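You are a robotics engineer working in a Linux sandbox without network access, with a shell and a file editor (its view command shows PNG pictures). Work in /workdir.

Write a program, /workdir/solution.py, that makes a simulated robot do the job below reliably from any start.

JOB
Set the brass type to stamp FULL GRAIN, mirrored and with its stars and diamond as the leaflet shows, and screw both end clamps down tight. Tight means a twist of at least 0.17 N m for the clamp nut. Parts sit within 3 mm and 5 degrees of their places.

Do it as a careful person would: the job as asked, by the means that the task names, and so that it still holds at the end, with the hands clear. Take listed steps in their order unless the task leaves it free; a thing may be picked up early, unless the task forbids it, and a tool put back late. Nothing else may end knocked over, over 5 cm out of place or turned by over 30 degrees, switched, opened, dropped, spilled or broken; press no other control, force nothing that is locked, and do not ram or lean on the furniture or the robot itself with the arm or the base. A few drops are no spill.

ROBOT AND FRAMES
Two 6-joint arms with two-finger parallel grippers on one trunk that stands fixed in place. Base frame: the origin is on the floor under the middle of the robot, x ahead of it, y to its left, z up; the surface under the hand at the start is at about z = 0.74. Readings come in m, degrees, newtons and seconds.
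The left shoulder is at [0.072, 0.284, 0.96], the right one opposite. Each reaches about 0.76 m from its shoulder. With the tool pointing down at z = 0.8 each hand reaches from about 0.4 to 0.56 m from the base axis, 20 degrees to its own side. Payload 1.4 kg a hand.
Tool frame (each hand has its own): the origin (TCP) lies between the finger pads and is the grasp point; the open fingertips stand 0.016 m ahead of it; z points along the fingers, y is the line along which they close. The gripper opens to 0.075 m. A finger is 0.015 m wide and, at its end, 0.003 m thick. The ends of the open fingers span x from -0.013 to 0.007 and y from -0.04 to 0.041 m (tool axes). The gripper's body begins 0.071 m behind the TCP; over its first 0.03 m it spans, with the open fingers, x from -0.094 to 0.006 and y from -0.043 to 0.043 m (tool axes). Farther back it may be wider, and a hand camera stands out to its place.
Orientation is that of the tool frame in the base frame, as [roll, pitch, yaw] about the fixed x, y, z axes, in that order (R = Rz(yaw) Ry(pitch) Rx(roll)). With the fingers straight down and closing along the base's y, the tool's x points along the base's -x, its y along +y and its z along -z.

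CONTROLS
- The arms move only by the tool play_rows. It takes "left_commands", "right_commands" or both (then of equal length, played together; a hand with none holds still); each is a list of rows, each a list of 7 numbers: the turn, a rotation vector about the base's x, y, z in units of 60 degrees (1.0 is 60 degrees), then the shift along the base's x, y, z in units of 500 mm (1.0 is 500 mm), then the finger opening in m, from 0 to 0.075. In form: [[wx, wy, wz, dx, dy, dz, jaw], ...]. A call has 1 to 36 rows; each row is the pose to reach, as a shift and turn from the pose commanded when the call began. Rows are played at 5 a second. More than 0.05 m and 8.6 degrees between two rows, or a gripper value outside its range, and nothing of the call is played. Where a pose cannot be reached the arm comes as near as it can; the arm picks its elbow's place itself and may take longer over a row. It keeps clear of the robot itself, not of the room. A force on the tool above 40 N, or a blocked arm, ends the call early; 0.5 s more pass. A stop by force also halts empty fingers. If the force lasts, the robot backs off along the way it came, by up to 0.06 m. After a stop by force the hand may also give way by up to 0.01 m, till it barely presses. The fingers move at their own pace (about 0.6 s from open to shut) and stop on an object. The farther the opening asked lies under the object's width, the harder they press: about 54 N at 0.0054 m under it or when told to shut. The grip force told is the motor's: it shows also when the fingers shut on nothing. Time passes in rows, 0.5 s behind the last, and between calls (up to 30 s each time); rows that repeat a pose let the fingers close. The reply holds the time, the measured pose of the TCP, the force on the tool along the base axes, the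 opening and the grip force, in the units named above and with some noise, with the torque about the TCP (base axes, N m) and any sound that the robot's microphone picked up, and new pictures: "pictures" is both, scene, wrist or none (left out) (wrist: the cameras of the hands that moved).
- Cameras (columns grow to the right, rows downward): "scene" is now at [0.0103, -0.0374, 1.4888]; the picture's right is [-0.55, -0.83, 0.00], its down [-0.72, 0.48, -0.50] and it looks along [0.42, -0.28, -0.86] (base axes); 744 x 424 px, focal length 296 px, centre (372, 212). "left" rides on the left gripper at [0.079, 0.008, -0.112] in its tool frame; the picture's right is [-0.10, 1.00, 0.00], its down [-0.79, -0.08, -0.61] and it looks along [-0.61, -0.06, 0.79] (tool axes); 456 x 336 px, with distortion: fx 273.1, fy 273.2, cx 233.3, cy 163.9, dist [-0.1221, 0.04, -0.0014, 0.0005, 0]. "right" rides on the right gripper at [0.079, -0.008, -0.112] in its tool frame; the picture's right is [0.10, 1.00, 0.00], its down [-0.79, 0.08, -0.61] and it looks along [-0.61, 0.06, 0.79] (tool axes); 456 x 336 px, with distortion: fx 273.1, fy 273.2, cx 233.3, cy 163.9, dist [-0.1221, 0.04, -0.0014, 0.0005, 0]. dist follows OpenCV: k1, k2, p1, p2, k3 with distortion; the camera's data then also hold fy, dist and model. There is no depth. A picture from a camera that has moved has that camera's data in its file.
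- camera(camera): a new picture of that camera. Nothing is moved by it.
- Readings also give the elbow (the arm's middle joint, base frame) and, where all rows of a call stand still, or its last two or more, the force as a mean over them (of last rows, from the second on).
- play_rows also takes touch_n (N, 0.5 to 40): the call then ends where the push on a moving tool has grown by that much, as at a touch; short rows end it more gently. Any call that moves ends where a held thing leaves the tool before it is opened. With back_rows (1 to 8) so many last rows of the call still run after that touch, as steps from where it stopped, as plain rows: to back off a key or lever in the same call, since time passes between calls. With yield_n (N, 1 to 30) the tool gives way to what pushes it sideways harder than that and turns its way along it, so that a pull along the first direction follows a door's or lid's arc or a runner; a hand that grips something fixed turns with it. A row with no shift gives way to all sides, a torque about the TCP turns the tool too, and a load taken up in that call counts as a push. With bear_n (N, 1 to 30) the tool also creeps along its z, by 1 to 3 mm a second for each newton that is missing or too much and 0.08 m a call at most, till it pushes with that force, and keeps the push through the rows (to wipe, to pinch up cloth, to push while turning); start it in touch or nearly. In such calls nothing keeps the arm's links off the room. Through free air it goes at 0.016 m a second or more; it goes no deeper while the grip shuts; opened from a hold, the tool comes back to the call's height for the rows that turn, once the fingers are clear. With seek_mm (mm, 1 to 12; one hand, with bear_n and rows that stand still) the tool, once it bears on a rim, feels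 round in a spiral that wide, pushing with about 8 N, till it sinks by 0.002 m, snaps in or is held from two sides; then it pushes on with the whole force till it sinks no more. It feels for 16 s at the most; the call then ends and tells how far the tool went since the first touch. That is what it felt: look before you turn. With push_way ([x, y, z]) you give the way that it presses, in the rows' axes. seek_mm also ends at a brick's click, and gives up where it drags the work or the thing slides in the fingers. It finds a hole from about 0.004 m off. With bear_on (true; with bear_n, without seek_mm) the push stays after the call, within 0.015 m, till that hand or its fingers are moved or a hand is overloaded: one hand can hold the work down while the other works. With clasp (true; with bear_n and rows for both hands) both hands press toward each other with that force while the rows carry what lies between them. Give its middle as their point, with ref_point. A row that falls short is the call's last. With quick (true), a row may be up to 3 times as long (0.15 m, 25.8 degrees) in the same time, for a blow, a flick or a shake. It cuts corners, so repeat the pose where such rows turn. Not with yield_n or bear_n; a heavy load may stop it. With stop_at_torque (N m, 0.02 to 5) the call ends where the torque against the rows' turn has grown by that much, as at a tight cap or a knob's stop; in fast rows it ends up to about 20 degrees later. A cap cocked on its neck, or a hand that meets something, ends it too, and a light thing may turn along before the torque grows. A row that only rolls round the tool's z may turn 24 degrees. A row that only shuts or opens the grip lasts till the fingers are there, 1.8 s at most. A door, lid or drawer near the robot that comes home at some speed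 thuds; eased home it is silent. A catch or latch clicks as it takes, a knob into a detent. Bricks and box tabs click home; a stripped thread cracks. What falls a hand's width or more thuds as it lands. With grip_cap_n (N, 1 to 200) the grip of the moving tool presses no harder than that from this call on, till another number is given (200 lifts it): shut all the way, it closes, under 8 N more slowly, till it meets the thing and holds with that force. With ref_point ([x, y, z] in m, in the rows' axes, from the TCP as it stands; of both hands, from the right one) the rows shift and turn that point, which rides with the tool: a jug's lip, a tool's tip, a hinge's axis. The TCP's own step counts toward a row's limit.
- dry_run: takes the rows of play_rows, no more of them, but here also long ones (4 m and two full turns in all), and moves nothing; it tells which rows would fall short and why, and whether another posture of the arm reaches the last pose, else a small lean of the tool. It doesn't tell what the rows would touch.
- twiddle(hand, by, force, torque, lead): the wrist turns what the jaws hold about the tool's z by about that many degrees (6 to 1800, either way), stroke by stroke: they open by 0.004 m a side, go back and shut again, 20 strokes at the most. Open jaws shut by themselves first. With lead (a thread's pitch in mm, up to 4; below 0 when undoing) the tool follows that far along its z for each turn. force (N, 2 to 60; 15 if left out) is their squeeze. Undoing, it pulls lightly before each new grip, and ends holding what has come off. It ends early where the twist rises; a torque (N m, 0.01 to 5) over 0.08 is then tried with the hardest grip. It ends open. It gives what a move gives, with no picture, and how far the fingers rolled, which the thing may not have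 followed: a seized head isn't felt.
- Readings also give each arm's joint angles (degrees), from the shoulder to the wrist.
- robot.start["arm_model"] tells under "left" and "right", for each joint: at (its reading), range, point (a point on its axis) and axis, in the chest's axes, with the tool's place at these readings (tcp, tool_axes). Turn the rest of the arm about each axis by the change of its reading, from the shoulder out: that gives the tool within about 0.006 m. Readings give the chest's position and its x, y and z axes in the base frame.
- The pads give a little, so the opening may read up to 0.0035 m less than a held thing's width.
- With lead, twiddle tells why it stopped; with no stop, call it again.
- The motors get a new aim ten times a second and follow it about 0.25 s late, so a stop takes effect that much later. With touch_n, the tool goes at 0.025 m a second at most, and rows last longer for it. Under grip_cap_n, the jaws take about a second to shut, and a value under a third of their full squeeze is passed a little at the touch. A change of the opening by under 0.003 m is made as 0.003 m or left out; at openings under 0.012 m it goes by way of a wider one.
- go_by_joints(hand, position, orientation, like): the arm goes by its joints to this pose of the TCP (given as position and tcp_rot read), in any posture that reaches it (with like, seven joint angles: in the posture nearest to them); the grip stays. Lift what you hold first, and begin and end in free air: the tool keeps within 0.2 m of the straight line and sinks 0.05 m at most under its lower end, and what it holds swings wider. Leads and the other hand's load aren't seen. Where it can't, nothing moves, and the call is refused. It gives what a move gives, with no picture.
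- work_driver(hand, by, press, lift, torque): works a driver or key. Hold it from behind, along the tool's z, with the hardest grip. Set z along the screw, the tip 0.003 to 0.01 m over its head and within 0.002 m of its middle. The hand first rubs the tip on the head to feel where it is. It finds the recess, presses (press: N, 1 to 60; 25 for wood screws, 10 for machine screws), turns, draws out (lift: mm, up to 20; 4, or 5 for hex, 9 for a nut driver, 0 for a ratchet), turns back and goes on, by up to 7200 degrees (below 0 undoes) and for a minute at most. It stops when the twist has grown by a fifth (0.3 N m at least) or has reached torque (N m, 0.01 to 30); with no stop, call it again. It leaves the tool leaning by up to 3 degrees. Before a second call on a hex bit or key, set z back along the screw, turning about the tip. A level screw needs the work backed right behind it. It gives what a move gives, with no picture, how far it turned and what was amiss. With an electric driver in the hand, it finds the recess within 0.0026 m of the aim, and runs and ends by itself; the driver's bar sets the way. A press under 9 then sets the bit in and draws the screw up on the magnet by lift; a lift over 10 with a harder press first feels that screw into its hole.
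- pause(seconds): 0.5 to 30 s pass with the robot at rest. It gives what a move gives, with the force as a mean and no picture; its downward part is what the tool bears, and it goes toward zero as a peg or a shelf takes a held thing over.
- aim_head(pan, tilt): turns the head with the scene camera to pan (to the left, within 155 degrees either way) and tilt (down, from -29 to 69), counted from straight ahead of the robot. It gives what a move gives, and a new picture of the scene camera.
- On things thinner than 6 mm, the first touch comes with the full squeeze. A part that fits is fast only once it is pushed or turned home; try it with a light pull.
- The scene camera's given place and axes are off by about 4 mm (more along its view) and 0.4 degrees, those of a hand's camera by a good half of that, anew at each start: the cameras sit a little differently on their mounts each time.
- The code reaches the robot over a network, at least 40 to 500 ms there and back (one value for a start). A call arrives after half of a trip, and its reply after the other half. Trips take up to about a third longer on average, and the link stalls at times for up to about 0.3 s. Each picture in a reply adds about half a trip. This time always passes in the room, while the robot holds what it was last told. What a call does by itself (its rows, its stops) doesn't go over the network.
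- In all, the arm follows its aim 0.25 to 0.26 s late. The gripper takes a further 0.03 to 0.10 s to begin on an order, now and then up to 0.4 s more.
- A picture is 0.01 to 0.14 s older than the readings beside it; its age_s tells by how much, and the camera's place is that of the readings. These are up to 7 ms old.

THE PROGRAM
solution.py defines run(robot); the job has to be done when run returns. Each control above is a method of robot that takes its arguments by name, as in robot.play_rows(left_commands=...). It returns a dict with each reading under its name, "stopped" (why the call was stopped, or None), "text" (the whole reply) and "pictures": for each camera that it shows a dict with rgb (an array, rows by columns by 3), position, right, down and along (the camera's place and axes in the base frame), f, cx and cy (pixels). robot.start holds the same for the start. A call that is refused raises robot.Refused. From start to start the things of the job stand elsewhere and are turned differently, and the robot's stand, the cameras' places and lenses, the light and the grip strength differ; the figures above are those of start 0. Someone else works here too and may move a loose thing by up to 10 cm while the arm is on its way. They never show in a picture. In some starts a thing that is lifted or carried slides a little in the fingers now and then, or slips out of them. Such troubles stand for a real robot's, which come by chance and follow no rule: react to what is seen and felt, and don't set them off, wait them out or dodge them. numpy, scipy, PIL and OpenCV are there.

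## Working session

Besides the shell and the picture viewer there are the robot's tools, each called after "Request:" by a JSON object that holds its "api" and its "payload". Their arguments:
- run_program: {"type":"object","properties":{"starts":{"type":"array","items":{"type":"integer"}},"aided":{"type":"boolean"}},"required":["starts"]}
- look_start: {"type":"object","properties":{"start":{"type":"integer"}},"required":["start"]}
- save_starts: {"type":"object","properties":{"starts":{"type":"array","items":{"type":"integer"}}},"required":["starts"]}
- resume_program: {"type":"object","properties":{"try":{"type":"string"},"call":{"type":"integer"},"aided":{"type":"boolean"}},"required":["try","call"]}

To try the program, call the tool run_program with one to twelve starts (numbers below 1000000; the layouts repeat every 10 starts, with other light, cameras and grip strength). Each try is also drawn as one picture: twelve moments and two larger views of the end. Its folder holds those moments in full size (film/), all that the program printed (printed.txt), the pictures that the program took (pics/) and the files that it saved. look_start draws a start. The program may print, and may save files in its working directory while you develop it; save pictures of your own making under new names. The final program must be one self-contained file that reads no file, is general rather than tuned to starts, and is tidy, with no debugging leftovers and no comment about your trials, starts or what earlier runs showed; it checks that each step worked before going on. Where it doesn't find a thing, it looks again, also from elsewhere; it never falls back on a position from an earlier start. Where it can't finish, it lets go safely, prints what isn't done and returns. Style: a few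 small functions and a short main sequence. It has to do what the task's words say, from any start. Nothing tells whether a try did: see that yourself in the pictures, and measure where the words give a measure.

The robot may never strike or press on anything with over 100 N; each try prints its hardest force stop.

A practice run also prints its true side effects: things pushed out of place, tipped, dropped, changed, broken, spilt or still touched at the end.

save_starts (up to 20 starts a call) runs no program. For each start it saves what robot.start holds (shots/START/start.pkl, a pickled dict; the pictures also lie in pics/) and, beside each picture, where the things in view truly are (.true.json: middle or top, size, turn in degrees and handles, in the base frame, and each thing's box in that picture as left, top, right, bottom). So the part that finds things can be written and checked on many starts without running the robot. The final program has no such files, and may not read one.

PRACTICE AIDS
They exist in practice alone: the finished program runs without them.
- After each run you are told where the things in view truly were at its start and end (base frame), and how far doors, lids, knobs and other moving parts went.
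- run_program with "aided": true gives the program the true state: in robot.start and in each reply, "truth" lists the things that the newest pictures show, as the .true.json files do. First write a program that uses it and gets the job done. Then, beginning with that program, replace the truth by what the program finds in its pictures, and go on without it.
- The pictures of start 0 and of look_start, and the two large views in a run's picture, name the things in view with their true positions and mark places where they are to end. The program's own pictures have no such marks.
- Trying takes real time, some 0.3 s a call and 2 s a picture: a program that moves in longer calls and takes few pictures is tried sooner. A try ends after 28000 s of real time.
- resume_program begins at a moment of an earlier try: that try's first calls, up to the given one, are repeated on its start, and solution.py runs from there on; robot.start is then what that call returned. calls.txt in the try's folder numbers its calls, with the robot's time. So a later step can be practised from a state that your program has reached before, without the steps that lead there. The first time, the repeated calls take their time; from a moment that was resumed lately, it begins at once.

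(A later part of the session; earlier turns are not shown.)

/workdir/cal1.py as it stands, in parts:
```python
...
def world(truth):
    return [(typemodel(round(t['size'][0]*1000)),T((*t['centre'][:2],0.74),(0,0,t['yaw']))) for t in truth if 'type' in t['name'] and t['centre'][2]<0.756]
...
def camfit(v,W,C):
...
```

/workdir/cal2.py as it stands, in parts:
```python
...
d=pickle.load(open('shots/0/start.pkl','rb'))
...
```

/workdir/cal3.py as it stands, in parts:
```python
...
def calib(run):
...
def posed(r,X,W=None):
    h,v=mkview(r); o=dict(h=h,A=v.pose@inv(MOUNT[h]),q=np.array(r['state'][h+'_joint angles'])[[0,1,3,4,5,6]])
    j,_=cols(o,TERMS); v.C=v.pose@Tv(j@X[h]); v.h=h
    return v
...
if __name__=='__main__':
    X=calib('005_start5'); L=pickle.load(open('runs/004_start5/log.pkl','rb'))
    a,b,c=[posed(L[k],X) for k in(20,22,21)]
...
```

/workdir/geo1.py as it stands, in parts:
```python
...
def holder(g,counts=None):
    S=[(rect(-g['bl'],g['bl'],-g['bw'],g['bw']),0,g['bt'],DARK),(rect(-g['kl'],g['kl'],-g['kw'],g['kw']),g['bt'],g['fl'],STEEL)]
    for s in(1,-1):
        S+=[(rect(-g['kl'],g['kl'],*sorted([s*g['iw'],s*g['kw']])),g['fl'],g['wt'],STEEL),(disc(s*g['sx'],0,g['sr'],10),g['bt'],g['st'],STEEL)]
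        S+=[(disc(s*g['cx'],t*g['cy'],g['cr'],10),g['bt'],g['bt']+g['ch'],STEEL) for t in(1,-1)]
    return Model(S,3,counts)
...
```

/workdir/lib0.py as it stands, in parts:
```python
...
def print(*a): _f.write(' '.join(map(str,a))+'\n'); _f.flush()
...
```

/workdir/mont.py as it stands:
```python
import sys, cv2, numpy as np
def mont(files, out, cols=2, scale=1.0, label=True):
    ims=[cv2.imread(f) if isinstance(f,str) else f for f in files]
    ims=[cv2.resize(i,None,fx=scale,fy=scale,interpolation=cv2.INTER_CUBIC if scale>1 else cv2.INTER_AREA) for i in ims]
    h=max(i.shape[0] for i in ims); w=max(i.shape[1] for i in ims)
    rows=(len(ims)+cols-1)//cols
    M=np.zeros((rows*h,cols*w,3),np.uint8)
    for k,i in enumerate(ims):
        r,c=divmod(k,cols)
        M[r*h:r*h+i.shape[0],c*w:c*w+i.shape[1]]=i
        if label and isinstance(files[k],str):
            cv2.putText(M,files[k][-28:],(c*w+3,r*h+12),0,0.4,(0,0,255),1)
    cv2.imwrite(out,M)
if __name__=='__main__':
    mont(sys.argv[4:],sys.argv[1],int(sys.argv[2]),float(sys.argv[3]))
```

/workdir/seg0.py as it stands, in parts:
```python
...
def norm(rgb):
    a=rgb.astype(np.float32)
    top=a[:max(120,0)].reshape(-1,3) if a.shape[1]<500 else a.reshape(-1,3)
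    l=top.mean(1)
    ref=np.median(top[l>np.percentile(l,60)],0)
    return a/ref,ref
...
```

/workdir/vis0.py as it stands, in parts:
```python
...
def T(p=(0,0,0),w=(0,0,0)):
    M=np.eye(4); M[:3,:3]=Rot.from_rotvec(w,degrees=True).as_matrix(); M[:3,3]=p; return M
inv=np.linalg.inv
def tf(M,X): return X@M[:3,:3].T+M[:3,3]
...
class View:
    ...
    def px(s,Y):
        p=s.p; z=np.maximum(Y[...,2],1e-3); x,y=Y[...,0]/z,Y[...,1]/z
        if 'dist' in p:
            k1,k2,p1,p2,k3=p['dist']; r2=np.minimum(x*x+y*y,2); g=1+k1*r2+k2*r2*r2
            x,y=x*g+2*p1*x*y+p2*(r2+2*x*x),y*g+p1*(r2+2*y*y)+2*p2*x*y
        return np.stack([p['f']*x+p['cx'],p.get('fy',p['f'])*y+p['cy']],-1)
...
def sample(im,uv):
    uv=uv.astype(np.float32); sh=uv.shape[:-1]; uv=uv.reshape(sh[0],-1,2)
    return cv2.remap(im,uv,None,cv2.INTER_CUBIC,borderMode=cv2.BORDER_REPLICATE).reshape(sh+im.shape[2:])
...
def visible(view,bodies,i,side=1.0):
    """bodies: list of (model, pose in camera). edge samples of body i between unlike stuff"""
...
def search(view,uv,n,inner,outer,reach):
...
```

View /workdir/v/a.png

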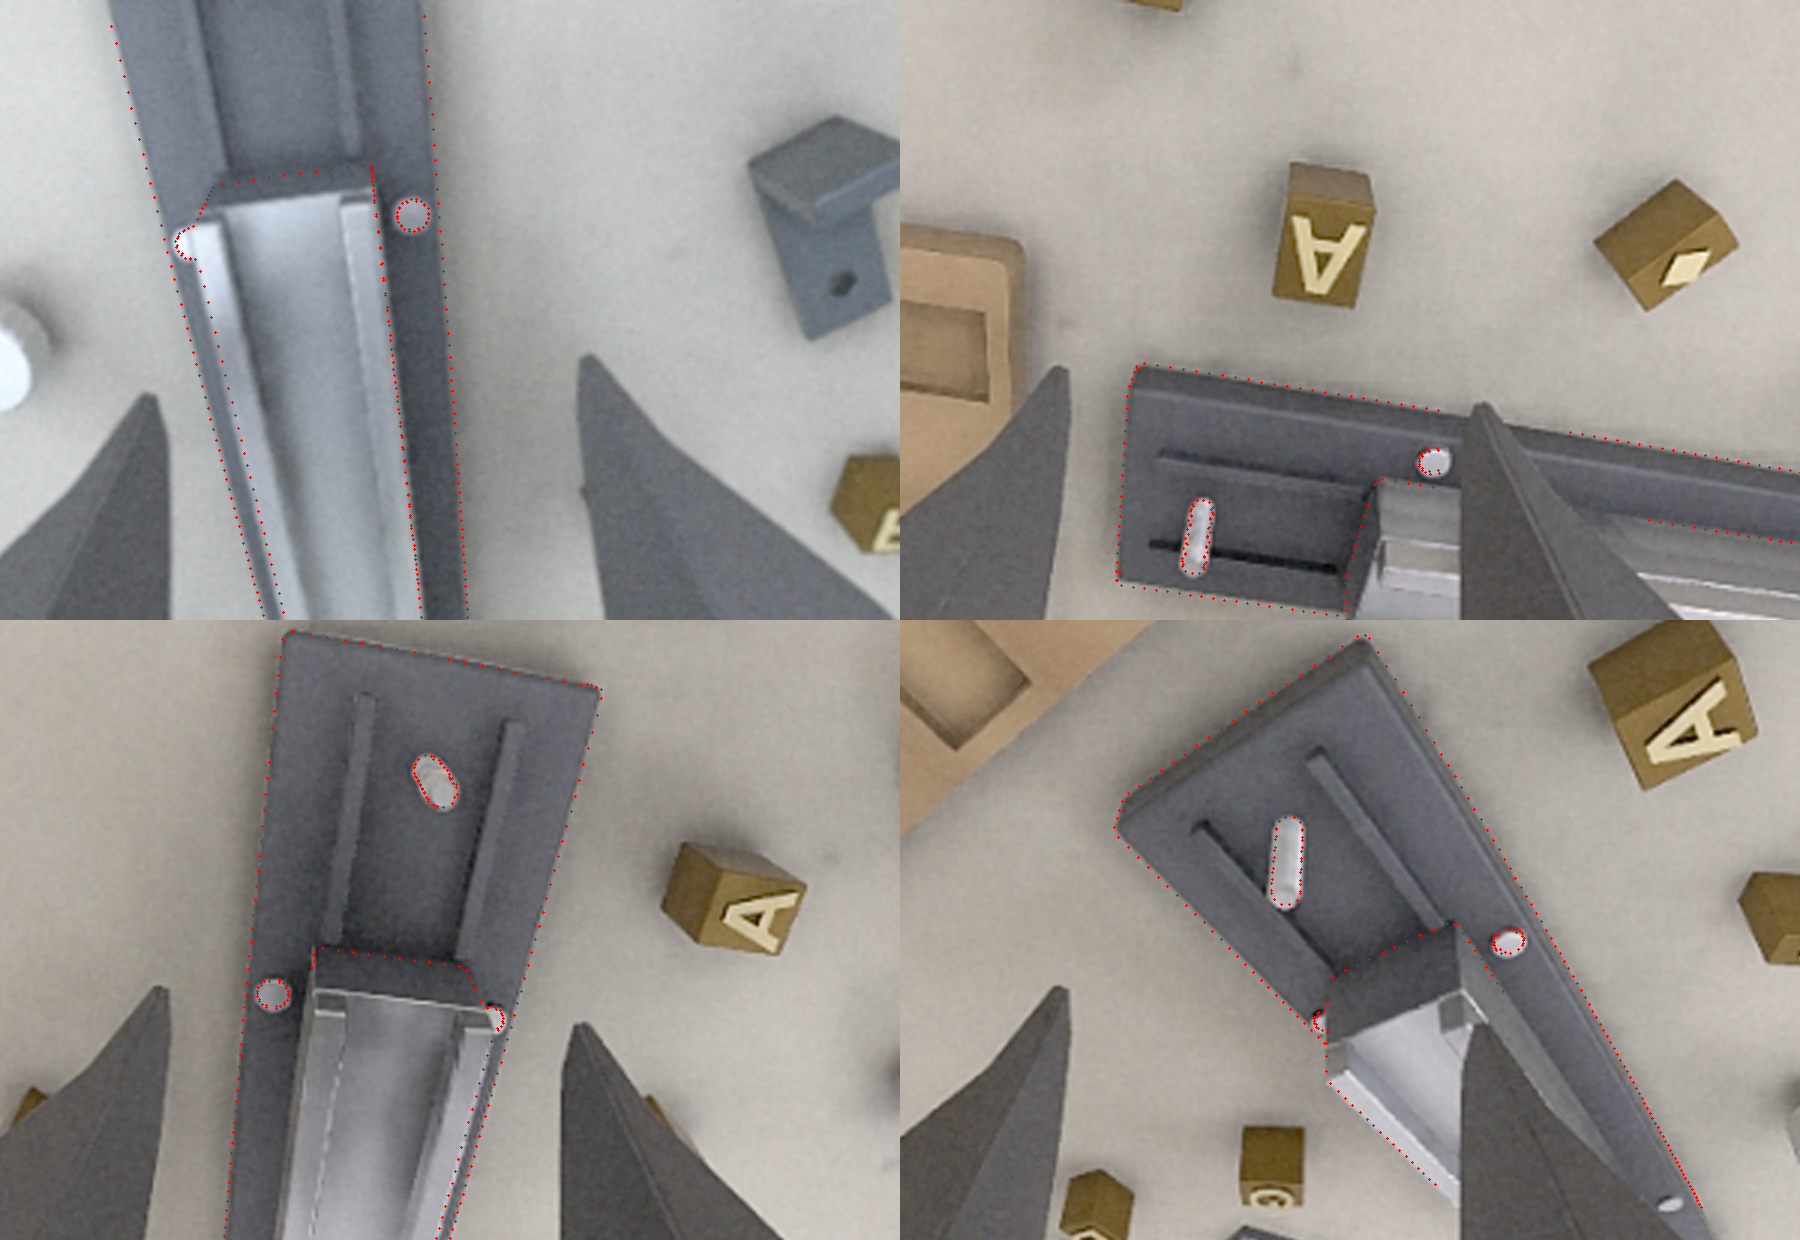

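```bash
cd /workdir; cat > geo2.py <<'E'
from cal3 import *
from geo1 import holder
g,hp,V=pickle.load(open('geo1.pkl','rb'))
L=pickle.load(open('runs/005_start5/log.pkl','rb')); W=world(L[0]['truth'])
g=dict(bl=138,bw=30,bt=12,kl=79,kw=16.5,fl=32,wt=42,iw=11,sx=118,sr=3,st=32,cx=68,cy=24,cr=3.5,ch=1); M=holder(g); H=T((.47,.03,.74),(0,0,-90))
from collections import defaultdict
for gam,mode in ((1,0),(1.6,0),(2.2,0),(1,1),(2.2,1)):
    R=defaultdict(list)
    for v in V[::2]:
        n=v.n**gam; v.lum=n.mean(2); v.yel=(n[...,0]-n[...,2])*gam if mode==0 else -n[...,2]/2
        Ci=inv(v.C); bodies=[(M,Ci@H)]+[(m,Ci@P) for m,P in W]
        for i,(m,P) in enumerate(bodies):
            idx,nn,a,b=visible(v,bodies,i)
            if not len(idx): continue
            uv=v.px(tf(P,m.X[idx])); ok,q,gg=search(v,uv,nn,a,b,2); d=((q-uv)*nn).sum(1)
            for j in np.flatnonzero(ok):
                x=m.X[idx[j]]*1000
                key=('type',('bot' if x[2]<.1 else 'top' if x[2]>22.2 else 'side'),b[j]) if i else ('h%d'%min(m.owner[idx[j]],2),('bot' if x[2]<.1 else 'top'),b[j])
                R[key+(v.h,)].append(d[j])
    print(gam,mode)
    for k in sorted(R):
        if len(R[k])>150 and k[-1]=='left':
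            a,b=np.array(R[k]),np.array(R[k[:-1]+('right',)]); f=lambda a:'%5.2f +-%.2f'%(np.median(a),1.48*np.median(abs(a-np.median(a))))
            print('  ',k[0],k[1],int(k[2]),'L',f(a),'R',f(b))
E
python3 geo2.py
```

```text
1 0
   h0 bot 0 L -0.93 +-0.23 R -0.85 +-0.18
   h0 top 0 L -0.74 +-0.39 R -0.50 +-0.37
   h1 top 1 L -0.11 +-0.36 R -0.22 +-0.35
   h2 top 1 L  0.23 +-0.69 R  0.23 +-0.62
   type bot 0 L -0.96 +-0.48 R -0.45 +-0.28
   type side 0 L -0.95 +-0.46 R -0.36 +-0.31
   type top 0 L -0.96 +-0.51 R -0.53 +-0.41
1.6 0
   h0 bot 0 L -0.76 +-0.25 R -0.77 +-0.19
   h0 top 0 L -0.61 +-0.37 R -0.44 +-0.37
   h1 top 1 L -0.20 +-0.35 R -0.25 +-0.31
   h2 top 1 L  0.04 +-0.73 R  0.13 +-0.66
   type bot 0 L  0.25 +-0.64 R  0.13 +-0.34
   type side 0 L  0.16 +-0.51 R  0.22 +-0.39
   type top 0 L -0.43 +-0.69 R -0.15 +-0.52
2.2 0
   h0 bot 0 L -0.60 +-0.26 R -0.71 +-0.20
   h0 top 0 L -0.51 +-0.35 R -0.40 +-0.36
   h1 top 1 L -0.24 +-0.42 R -0.25 +-0.29
   h2 top 1 L -0.12 +-0.72 R  0.08 +-0.68
   type bot 0 L  0.79 +-0.53 R  0.54 +-0.34
   type side 0 L  0.69 +-0.49 R  0.62 +-0.39
   type top 0 L -0.07 +-0.74 R  0.23 +-0.60
1 1
   h0 bot 0 L -0.93 +-0.23 R -0.85 +-0.18
   h0 top 0 L -0.74 +-0.39 R -0.50 +-0.37
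   h1 top 1 L -0.11 +-0.36 R -0.22 +-0.35
   h2 top 1 L  0.23 +-0.69 R  0.23 +-0.62
   type bot 0 L -0.29 +-0.33 R -0.31 +-0.28
   type side 0 L -0.44 +-0.31 R -0.24 +-0.30
   type top 0 L -0.61 +-0.76 R -0.47 +-0.47
2.2 1
   h0 bot 0 L -0.60 +-0.26 R -0.71 +-0.20
   h0 top 0 L -0.51 +-0.35 R -0.40 +-0.36
   h1 top 1 L -0.24 +-0.42 R -0.25 +-0.29
   h2 top 1 L -0.12 +-0.72 R  0.08 +-0.68
   type bot 0 L  0.18 +-0.33 R -0.08 +-0.27
   type side 0 L  0.01 +-0.29 R -0.05 +-0.29
   type top 0 L -0.40 +-0.70 R -0.30 +-0.44
```

```bash
cd /workdir; cat > gl1.py <<'E'
from cal3 import *
from mont import mont
from cal1 import camfit
g,hp,V=pickle.load(open('geo1.pkl','rb'))
X=calib('005_start5'); L=pickle.load(open('runs/005_start5/log.pkl','rb')); TT=[t for t in L[0]['truth'] if 'type' in t['name'] and 'board' not in t['name']]
W=world(L[0]['truth'])
for nm,c in (('letter e type',[.562,-.184,.761]),('letter t type',[.562,-.215,.761]),('letter o type',[.438,-.184,.761])):
    if not any(t['name']==nm for t in TT): TT.append(dict(name=nm,centre=c,yaw=-90,size=[.014]))
L2=pickle.load(open('runs/004_start5/log.pkl','rb'))
for k in (16,17,18,23,24):
    v=posed(L2[k],X); r=camfit(v,W,v.C)
    if r and k<23: v.C=r[0]
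    V.append(v)
xs=(np.arange(240)-119.5)/10
Xg,Yg=np.meshgrid(xs,-xs)
out=[];G={}
for t in TT:
    P=T((*t['centre'][:2],t['centre'][2]-0.012),(0,0,t['yaw'])); ps=[]
    for v in V:
        if v.h!='right': continue
        Q=inv(v.C)@P; uv=v.px(tf(Q,np.dstack([Xg,Yg,0*Xg+23])/1000)); c=uv[120,120]
        if not(20<c[0]<436 and 20<c[1]<316) or v.free[int(c[1])-15:int(c[1])+15,int(c[0])-15:int(c[0])+15].min()==0: continue
        d=np.linalg.norm(Q[:3,3]); cs=-(Q[:3,2]@Q[:3,3])/d
        ps.append((cs/d**2,sample(v.n,uv)))
    ps.sort(key=lambda a:-a[0]); ps=ps[:6]
    ref=ps[0][1][...,1]; acc=0;ws=0
    m=np.zeros((240,240),np.uint8); hw=int(t['size'][0]*5000)-8; m[30:210,120-hw:120+hw]=1
    sh=[]
    for w,p in ps:
        wm=np.eye(2,3,dtype=np.float32)
        try: cv2.findTransformECC(ref,p[...,1].copy(),wm,cv2.MOTION_TRANSLATION,(3,50,1e-4),m,1)
        except: continue
        sh.append((w,wm,p))
    mean=sum(w*wm[:,2] for w,wm,p in sh)/sum(w for w,_,_ in sh)
    for w,wm,p in sh:
        wm[:,2]-=mean; acc=acc+w*w*cv2.warpAffine(p,wm,(240,240),flags=cv2.WARP_INVERSE_MAP|1,borderMode=1); ws+=w*w
    im=acc/ws; G.setdefault(t['name'],[]).append((ps[0][0],im))
    im=(np.clip(im[...,::-1]*200,0,255)).astype(np.uint8); im=cv2.resize(im,(360,360))
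    for k in range(-10,11,2):
        for j in range(-10,11,2): cv2.circle(im,(180+15*k,180+15*j),1,(255,0,0) if k and j else (0,0,255),-1)
    cv2.putText(im,t['name']+' %.0f'%ps[0][0],(3,12),0,.45,(0,0,255)); out.append(im)
mont(out,'v/a.png',5,1); pickle.dump(G,open('glyphs.pkl','wb'))
E
python3 gl1.py
```

```text
(no output)
```

View /workdir/v/a.png

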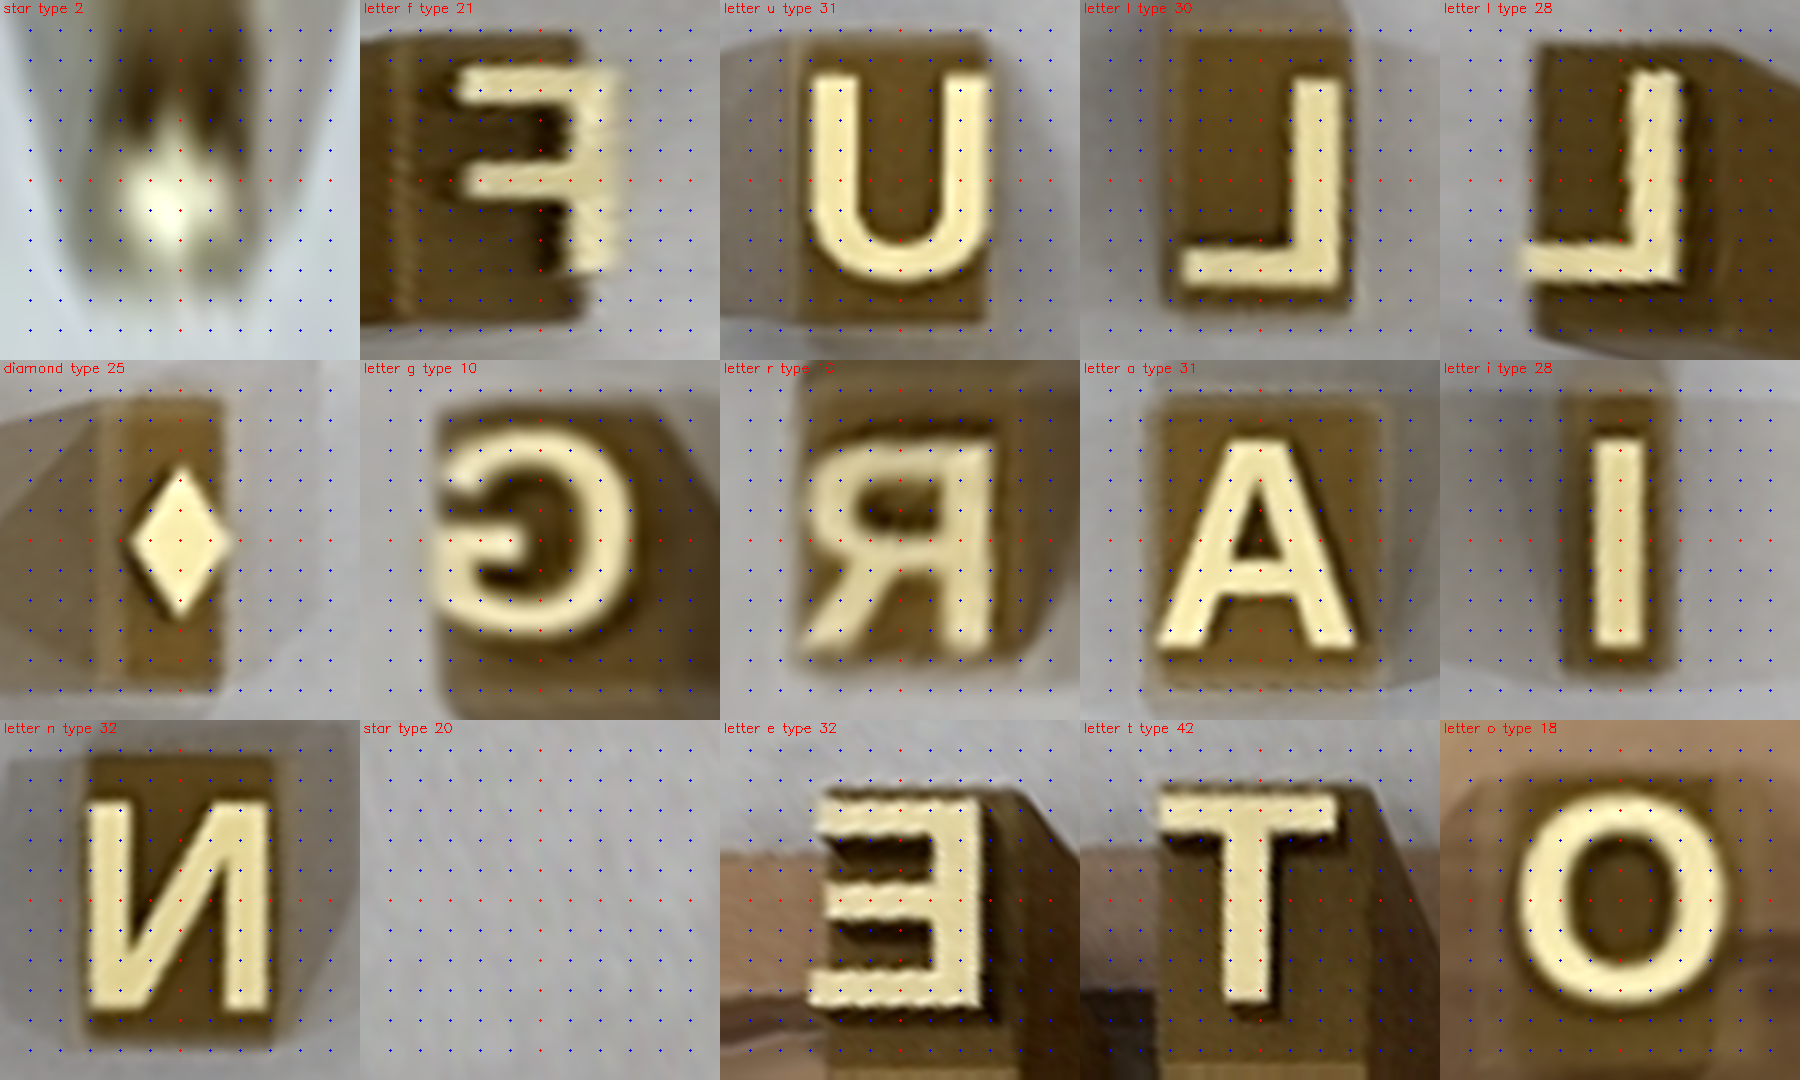

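```bash
cd /workdir && ls -la && cat lib0.py && cat body.py
```

```text
total 300976
drwxr-xr-x  7 agent agent      4096 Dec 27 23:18 .
drwxr-xr-x 22 root  root       4096 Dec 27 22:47 ..
-rw-r--r--  1 agent agent      1199 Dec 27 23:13 body.py
-rw-r--r--  1 agent agent      1685 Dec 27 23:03 cal0.py
-rw-r--r--  1 agent agent      2879 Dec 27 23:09 cal1.py
-rw-r--r--  1 agent agent      3020 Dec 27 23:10 cal2.py
-rw-r--r--  1 agent agent      2309 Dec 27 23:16 cal3.py
-rw-r--r--  1 agent agent 286912620 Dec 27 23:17 geo1.pkl
-rw-r--r--  1 agent agent      3528 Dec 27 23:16 geo1.py
-rw-r--r--  1 agent agent      1385 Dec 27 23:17 geo2.py
-rw-r--r--  1 agent agent      2219 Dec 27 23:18 gl1.py
-rw-r--r--  1 agent agent  20737382 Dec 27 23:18 glyphs.pkl
-rw-r--r--  1 agent agent      1582 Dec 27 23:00 kin.py
-rw-r--r--  1 agent agent      2932 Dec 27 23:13 lib0.py
-rw-r--r--  1 agent agent       763 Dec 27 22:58 mont.py
drwxr-xr-x  2 agent agent      4096 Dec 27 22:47 pics
drwxr-xr-x  9 agent agent      4096 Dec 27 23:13 runs
-rw-r--r--  1 agent agent    207081 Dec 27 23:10 runs_005_start12.pkl
-rw-r--r--  1 agent agent    213243 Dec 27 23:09 runs_005_start5.pkl
-rw-r--r--  1 agent agent       864 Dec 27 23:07 seg0.py
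drwxr-xr-x 22 agent agent      4096 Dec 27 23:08 shots
-rw-r--r--  1 agent agent      4131 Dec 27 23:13 solution.py
drwxr-xr-x  3 agent agent      4096 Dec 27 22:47 start0
-rw-r--r--  1 agent agent       600 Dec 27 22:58 t0.py
-rw-r--r--  1 agent agent       417 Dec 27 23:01 t1.py
-rw-r--r--  1 agent agent       776 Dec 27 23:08 t2.py
-rw-r--r--  1 agent agent       716 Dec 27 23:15 t3.py
drwxr-xr-x  2 agent agent      4096 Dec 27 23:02 v
-rw-r--r--  1 agent agent      6715 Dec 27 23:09 vis0.py
-rw-r--r--  1 agent agent       656 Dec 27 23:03 zoom.py
import numpy as np, cv2, pickle, time
_f=open('out.txt','w')
def print(*a): _f.write(' '.join(map(str,a))+'\n'); _f.flush()
from scipy.spatial.transform import Rotation as Rot
DOWN=np.diag([-1.,1.,-1.])
def Rz(d): return Rot.from_euler('z',d,degrees=True).as_matrix()
def Ry(d): return Rot.from_euler('y',d,degrees=True).as_matrix()
def Rx(d): return Rot.from_euler('x',d,degrees=True).as_matrix()
LIM=np.array([[-148,173],[-88,118],[2,175],[-88,88],[2,178],[-118,118]],float)
def ik(h,p,R):
    s=1 if h=='right' else -1
    W=p-0.044*R[:,0]-0.1662*R[:,2]-np.array([0.06,-0.3*s,0.96])
    yaw=np.arctan2(W[1],W[0]); Rl=Rz(-np.degrees(yaw))@R
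    z=Rl[:,2]; b=np.arcsin(z[1]); a=np.arctan2(-z[2],z[0])
    r=np.hypot(W[0],W[1])-0.02-0.0741*np.cos(a); hgt=W[2]+0.0741*np.sin(a)
    L1,L2=0.264,np.hypot(0.245,0.06); d=np.hypot(r,hgt)
    c=(d*d-L1*L1-L2*L2)/(2*L1*L2)
    if abs(c)>1: return None
    e=np.arccos(c)
    q2=np.arctan2(r,hgt)-np.arctan2(L2*np.sin(e),L1+L2*np.cos(e))
    q4=e+np.arctan2(0.06,0.245)
    q5=a-q2-(q4-np.pi/2)
    M=(Ry(np.degrees(a))@Rz(np.degrees(b))).T@Rl
    roll=np.arctan2(M[2,1],M[1,1])
    return np.degrees([s*yaw,q2,q4,q5,np.pi/2-s*b,s*roll])
def margin(h,p,R):
    q=ik(h,np.array(p,float),R)
    if q is None: return -99
    return min((q-LIM[:,0]).min(),(LIM[:,1]-q).min(),q[2]-15)
class Bot:
    def __init__(s,robot):
        s.r=robot; s.last=robot.start; s.jaw={'left':0.075,'right':0.075}; s.log=[]
    def pose(s,h):
        return np.array(s.last[h+'_position']), Rot.from_euler('xyz',s.last[h+'_tcp_rot'],degrees=True).as_matrix()
    def rel(s,h,dp=(0,0,0),w=(0,0,0),jaw=None,step=0.04,astep=8,hold=0,**kw):
        dp=np.array(dp,float); w=np.array(w,float)
        if jaw is not None: s.jaw[h]=jaw
        n=int(max(1,np.ceil(np.linalg.norm(dp)/step),np.ceil(np.linalg.norm(w)/astep)))
        rows=[list(w*k/n/60)+list(dp*k/n/0.5)+[s.jaw[h]] for k in range(1,n+1)]
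        rows+= [rows[-1]]*hold
        s.last=s.r.play_rows(**{h+'_commands':[[float(x) for x in r] for r in rows]},**kw)
        if s.last['stopped']: print('STOPPED',s.last['stopped'])
        return s.last
    def go(s,h,p,R,**kw):
        p0,R0=s.pose(h); p=np.array(p,float)
        m=margin(h,p,R)
        if m<0: print('unreachable',h,p,m,ik(h,p,R)); return None
        w=Rot.from_matrix(R@R0.T).as_rotvec(degrees=True)
        s.rel(h,np.array(p)-p0,w,**kw)
        p1,R1=s.pose(h)
        print(h,'go',np.round(p,4),'err mm',np.round((p1-p)*1000,1),'deg',np.round(Rot.from_matrix(R1@R.T).as_rotvec(degrees=True),1),'F',s.last[h+'_contact_force'],'t',s.last['time'],'m',round(m))
        if np.linalg.norm(p1-p)>0.012: print(s.last['text'])
        return s.last
    def pic(s,c):
        r=s.r.camera(camera=c); r['state']={k:v for k,v in s.last.items() if k not in('pictures','truth')}; s.log.append(r); return r['pictures'][c]
    def save(s,name='log.pkl'):
        pickle.dump(s.log,open(name,'wb'))
def run(robot):
    b=Bot(robot)
    for h,s in(('left',1),('right',-1)):
        b.go(h,[0.27,0.42*s,0.95],DOWN)
    b.pic('scene')
    for h,s,R,p0,d in (('right',-1,Rz(-20)@DOWN,[0.36,-0.12,0.87],[0.5,0.6,0]),('right',-1,Rz(90)@DOWN,[0.42,-0.2,0.86],[0.5,0.7,0]),('left',1,Rz(-50)@DOWN,[0.36,0.08,0.87],[0.6,-0.7,0])):
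        d=np.array(d)/np.linalg.norm(d)
        b.go(h,p0,R)
        for el in (70,55,48,42,37,32,27,22,32,42,55):
            t=0
            while ik(h,p0+d*t,R) is not None and ik(h,p0+d*t,R)[2]>el: t+=0.0005
            b.go(h,p0+d*t,R,hold=4); b.pic(h)
        b.go(h,p0,R)
        b.go(h,[0.27,0.42*s,0.95],DOWN)
    h='right'; R=Rz(90)@DOWN
    b.go(h,[0.42,-0.1,0.86],R,hold=2)
    for ax in range(3):
        for step,n in ((0.0005,6),(-0.0005,12),(0.001,6),(-0.002,4)):
            out=[]
            for k in range(n):
                p=b.pose(h)[0]; b.rel(h,np.eye(3)[ax]*step,hold=1); out.append(np.round((b.pose(h)[0]-p)*1000,1).tolist())
            print(ax,step,out)
    for k in range(4):
        b.last=robot.pause(seconds=0.5); print(b.last['right_position'],b.last['right_tcp_rot'],b.last['right_contact_force'])
    b.log.append(robot.start)
    b.save()
```

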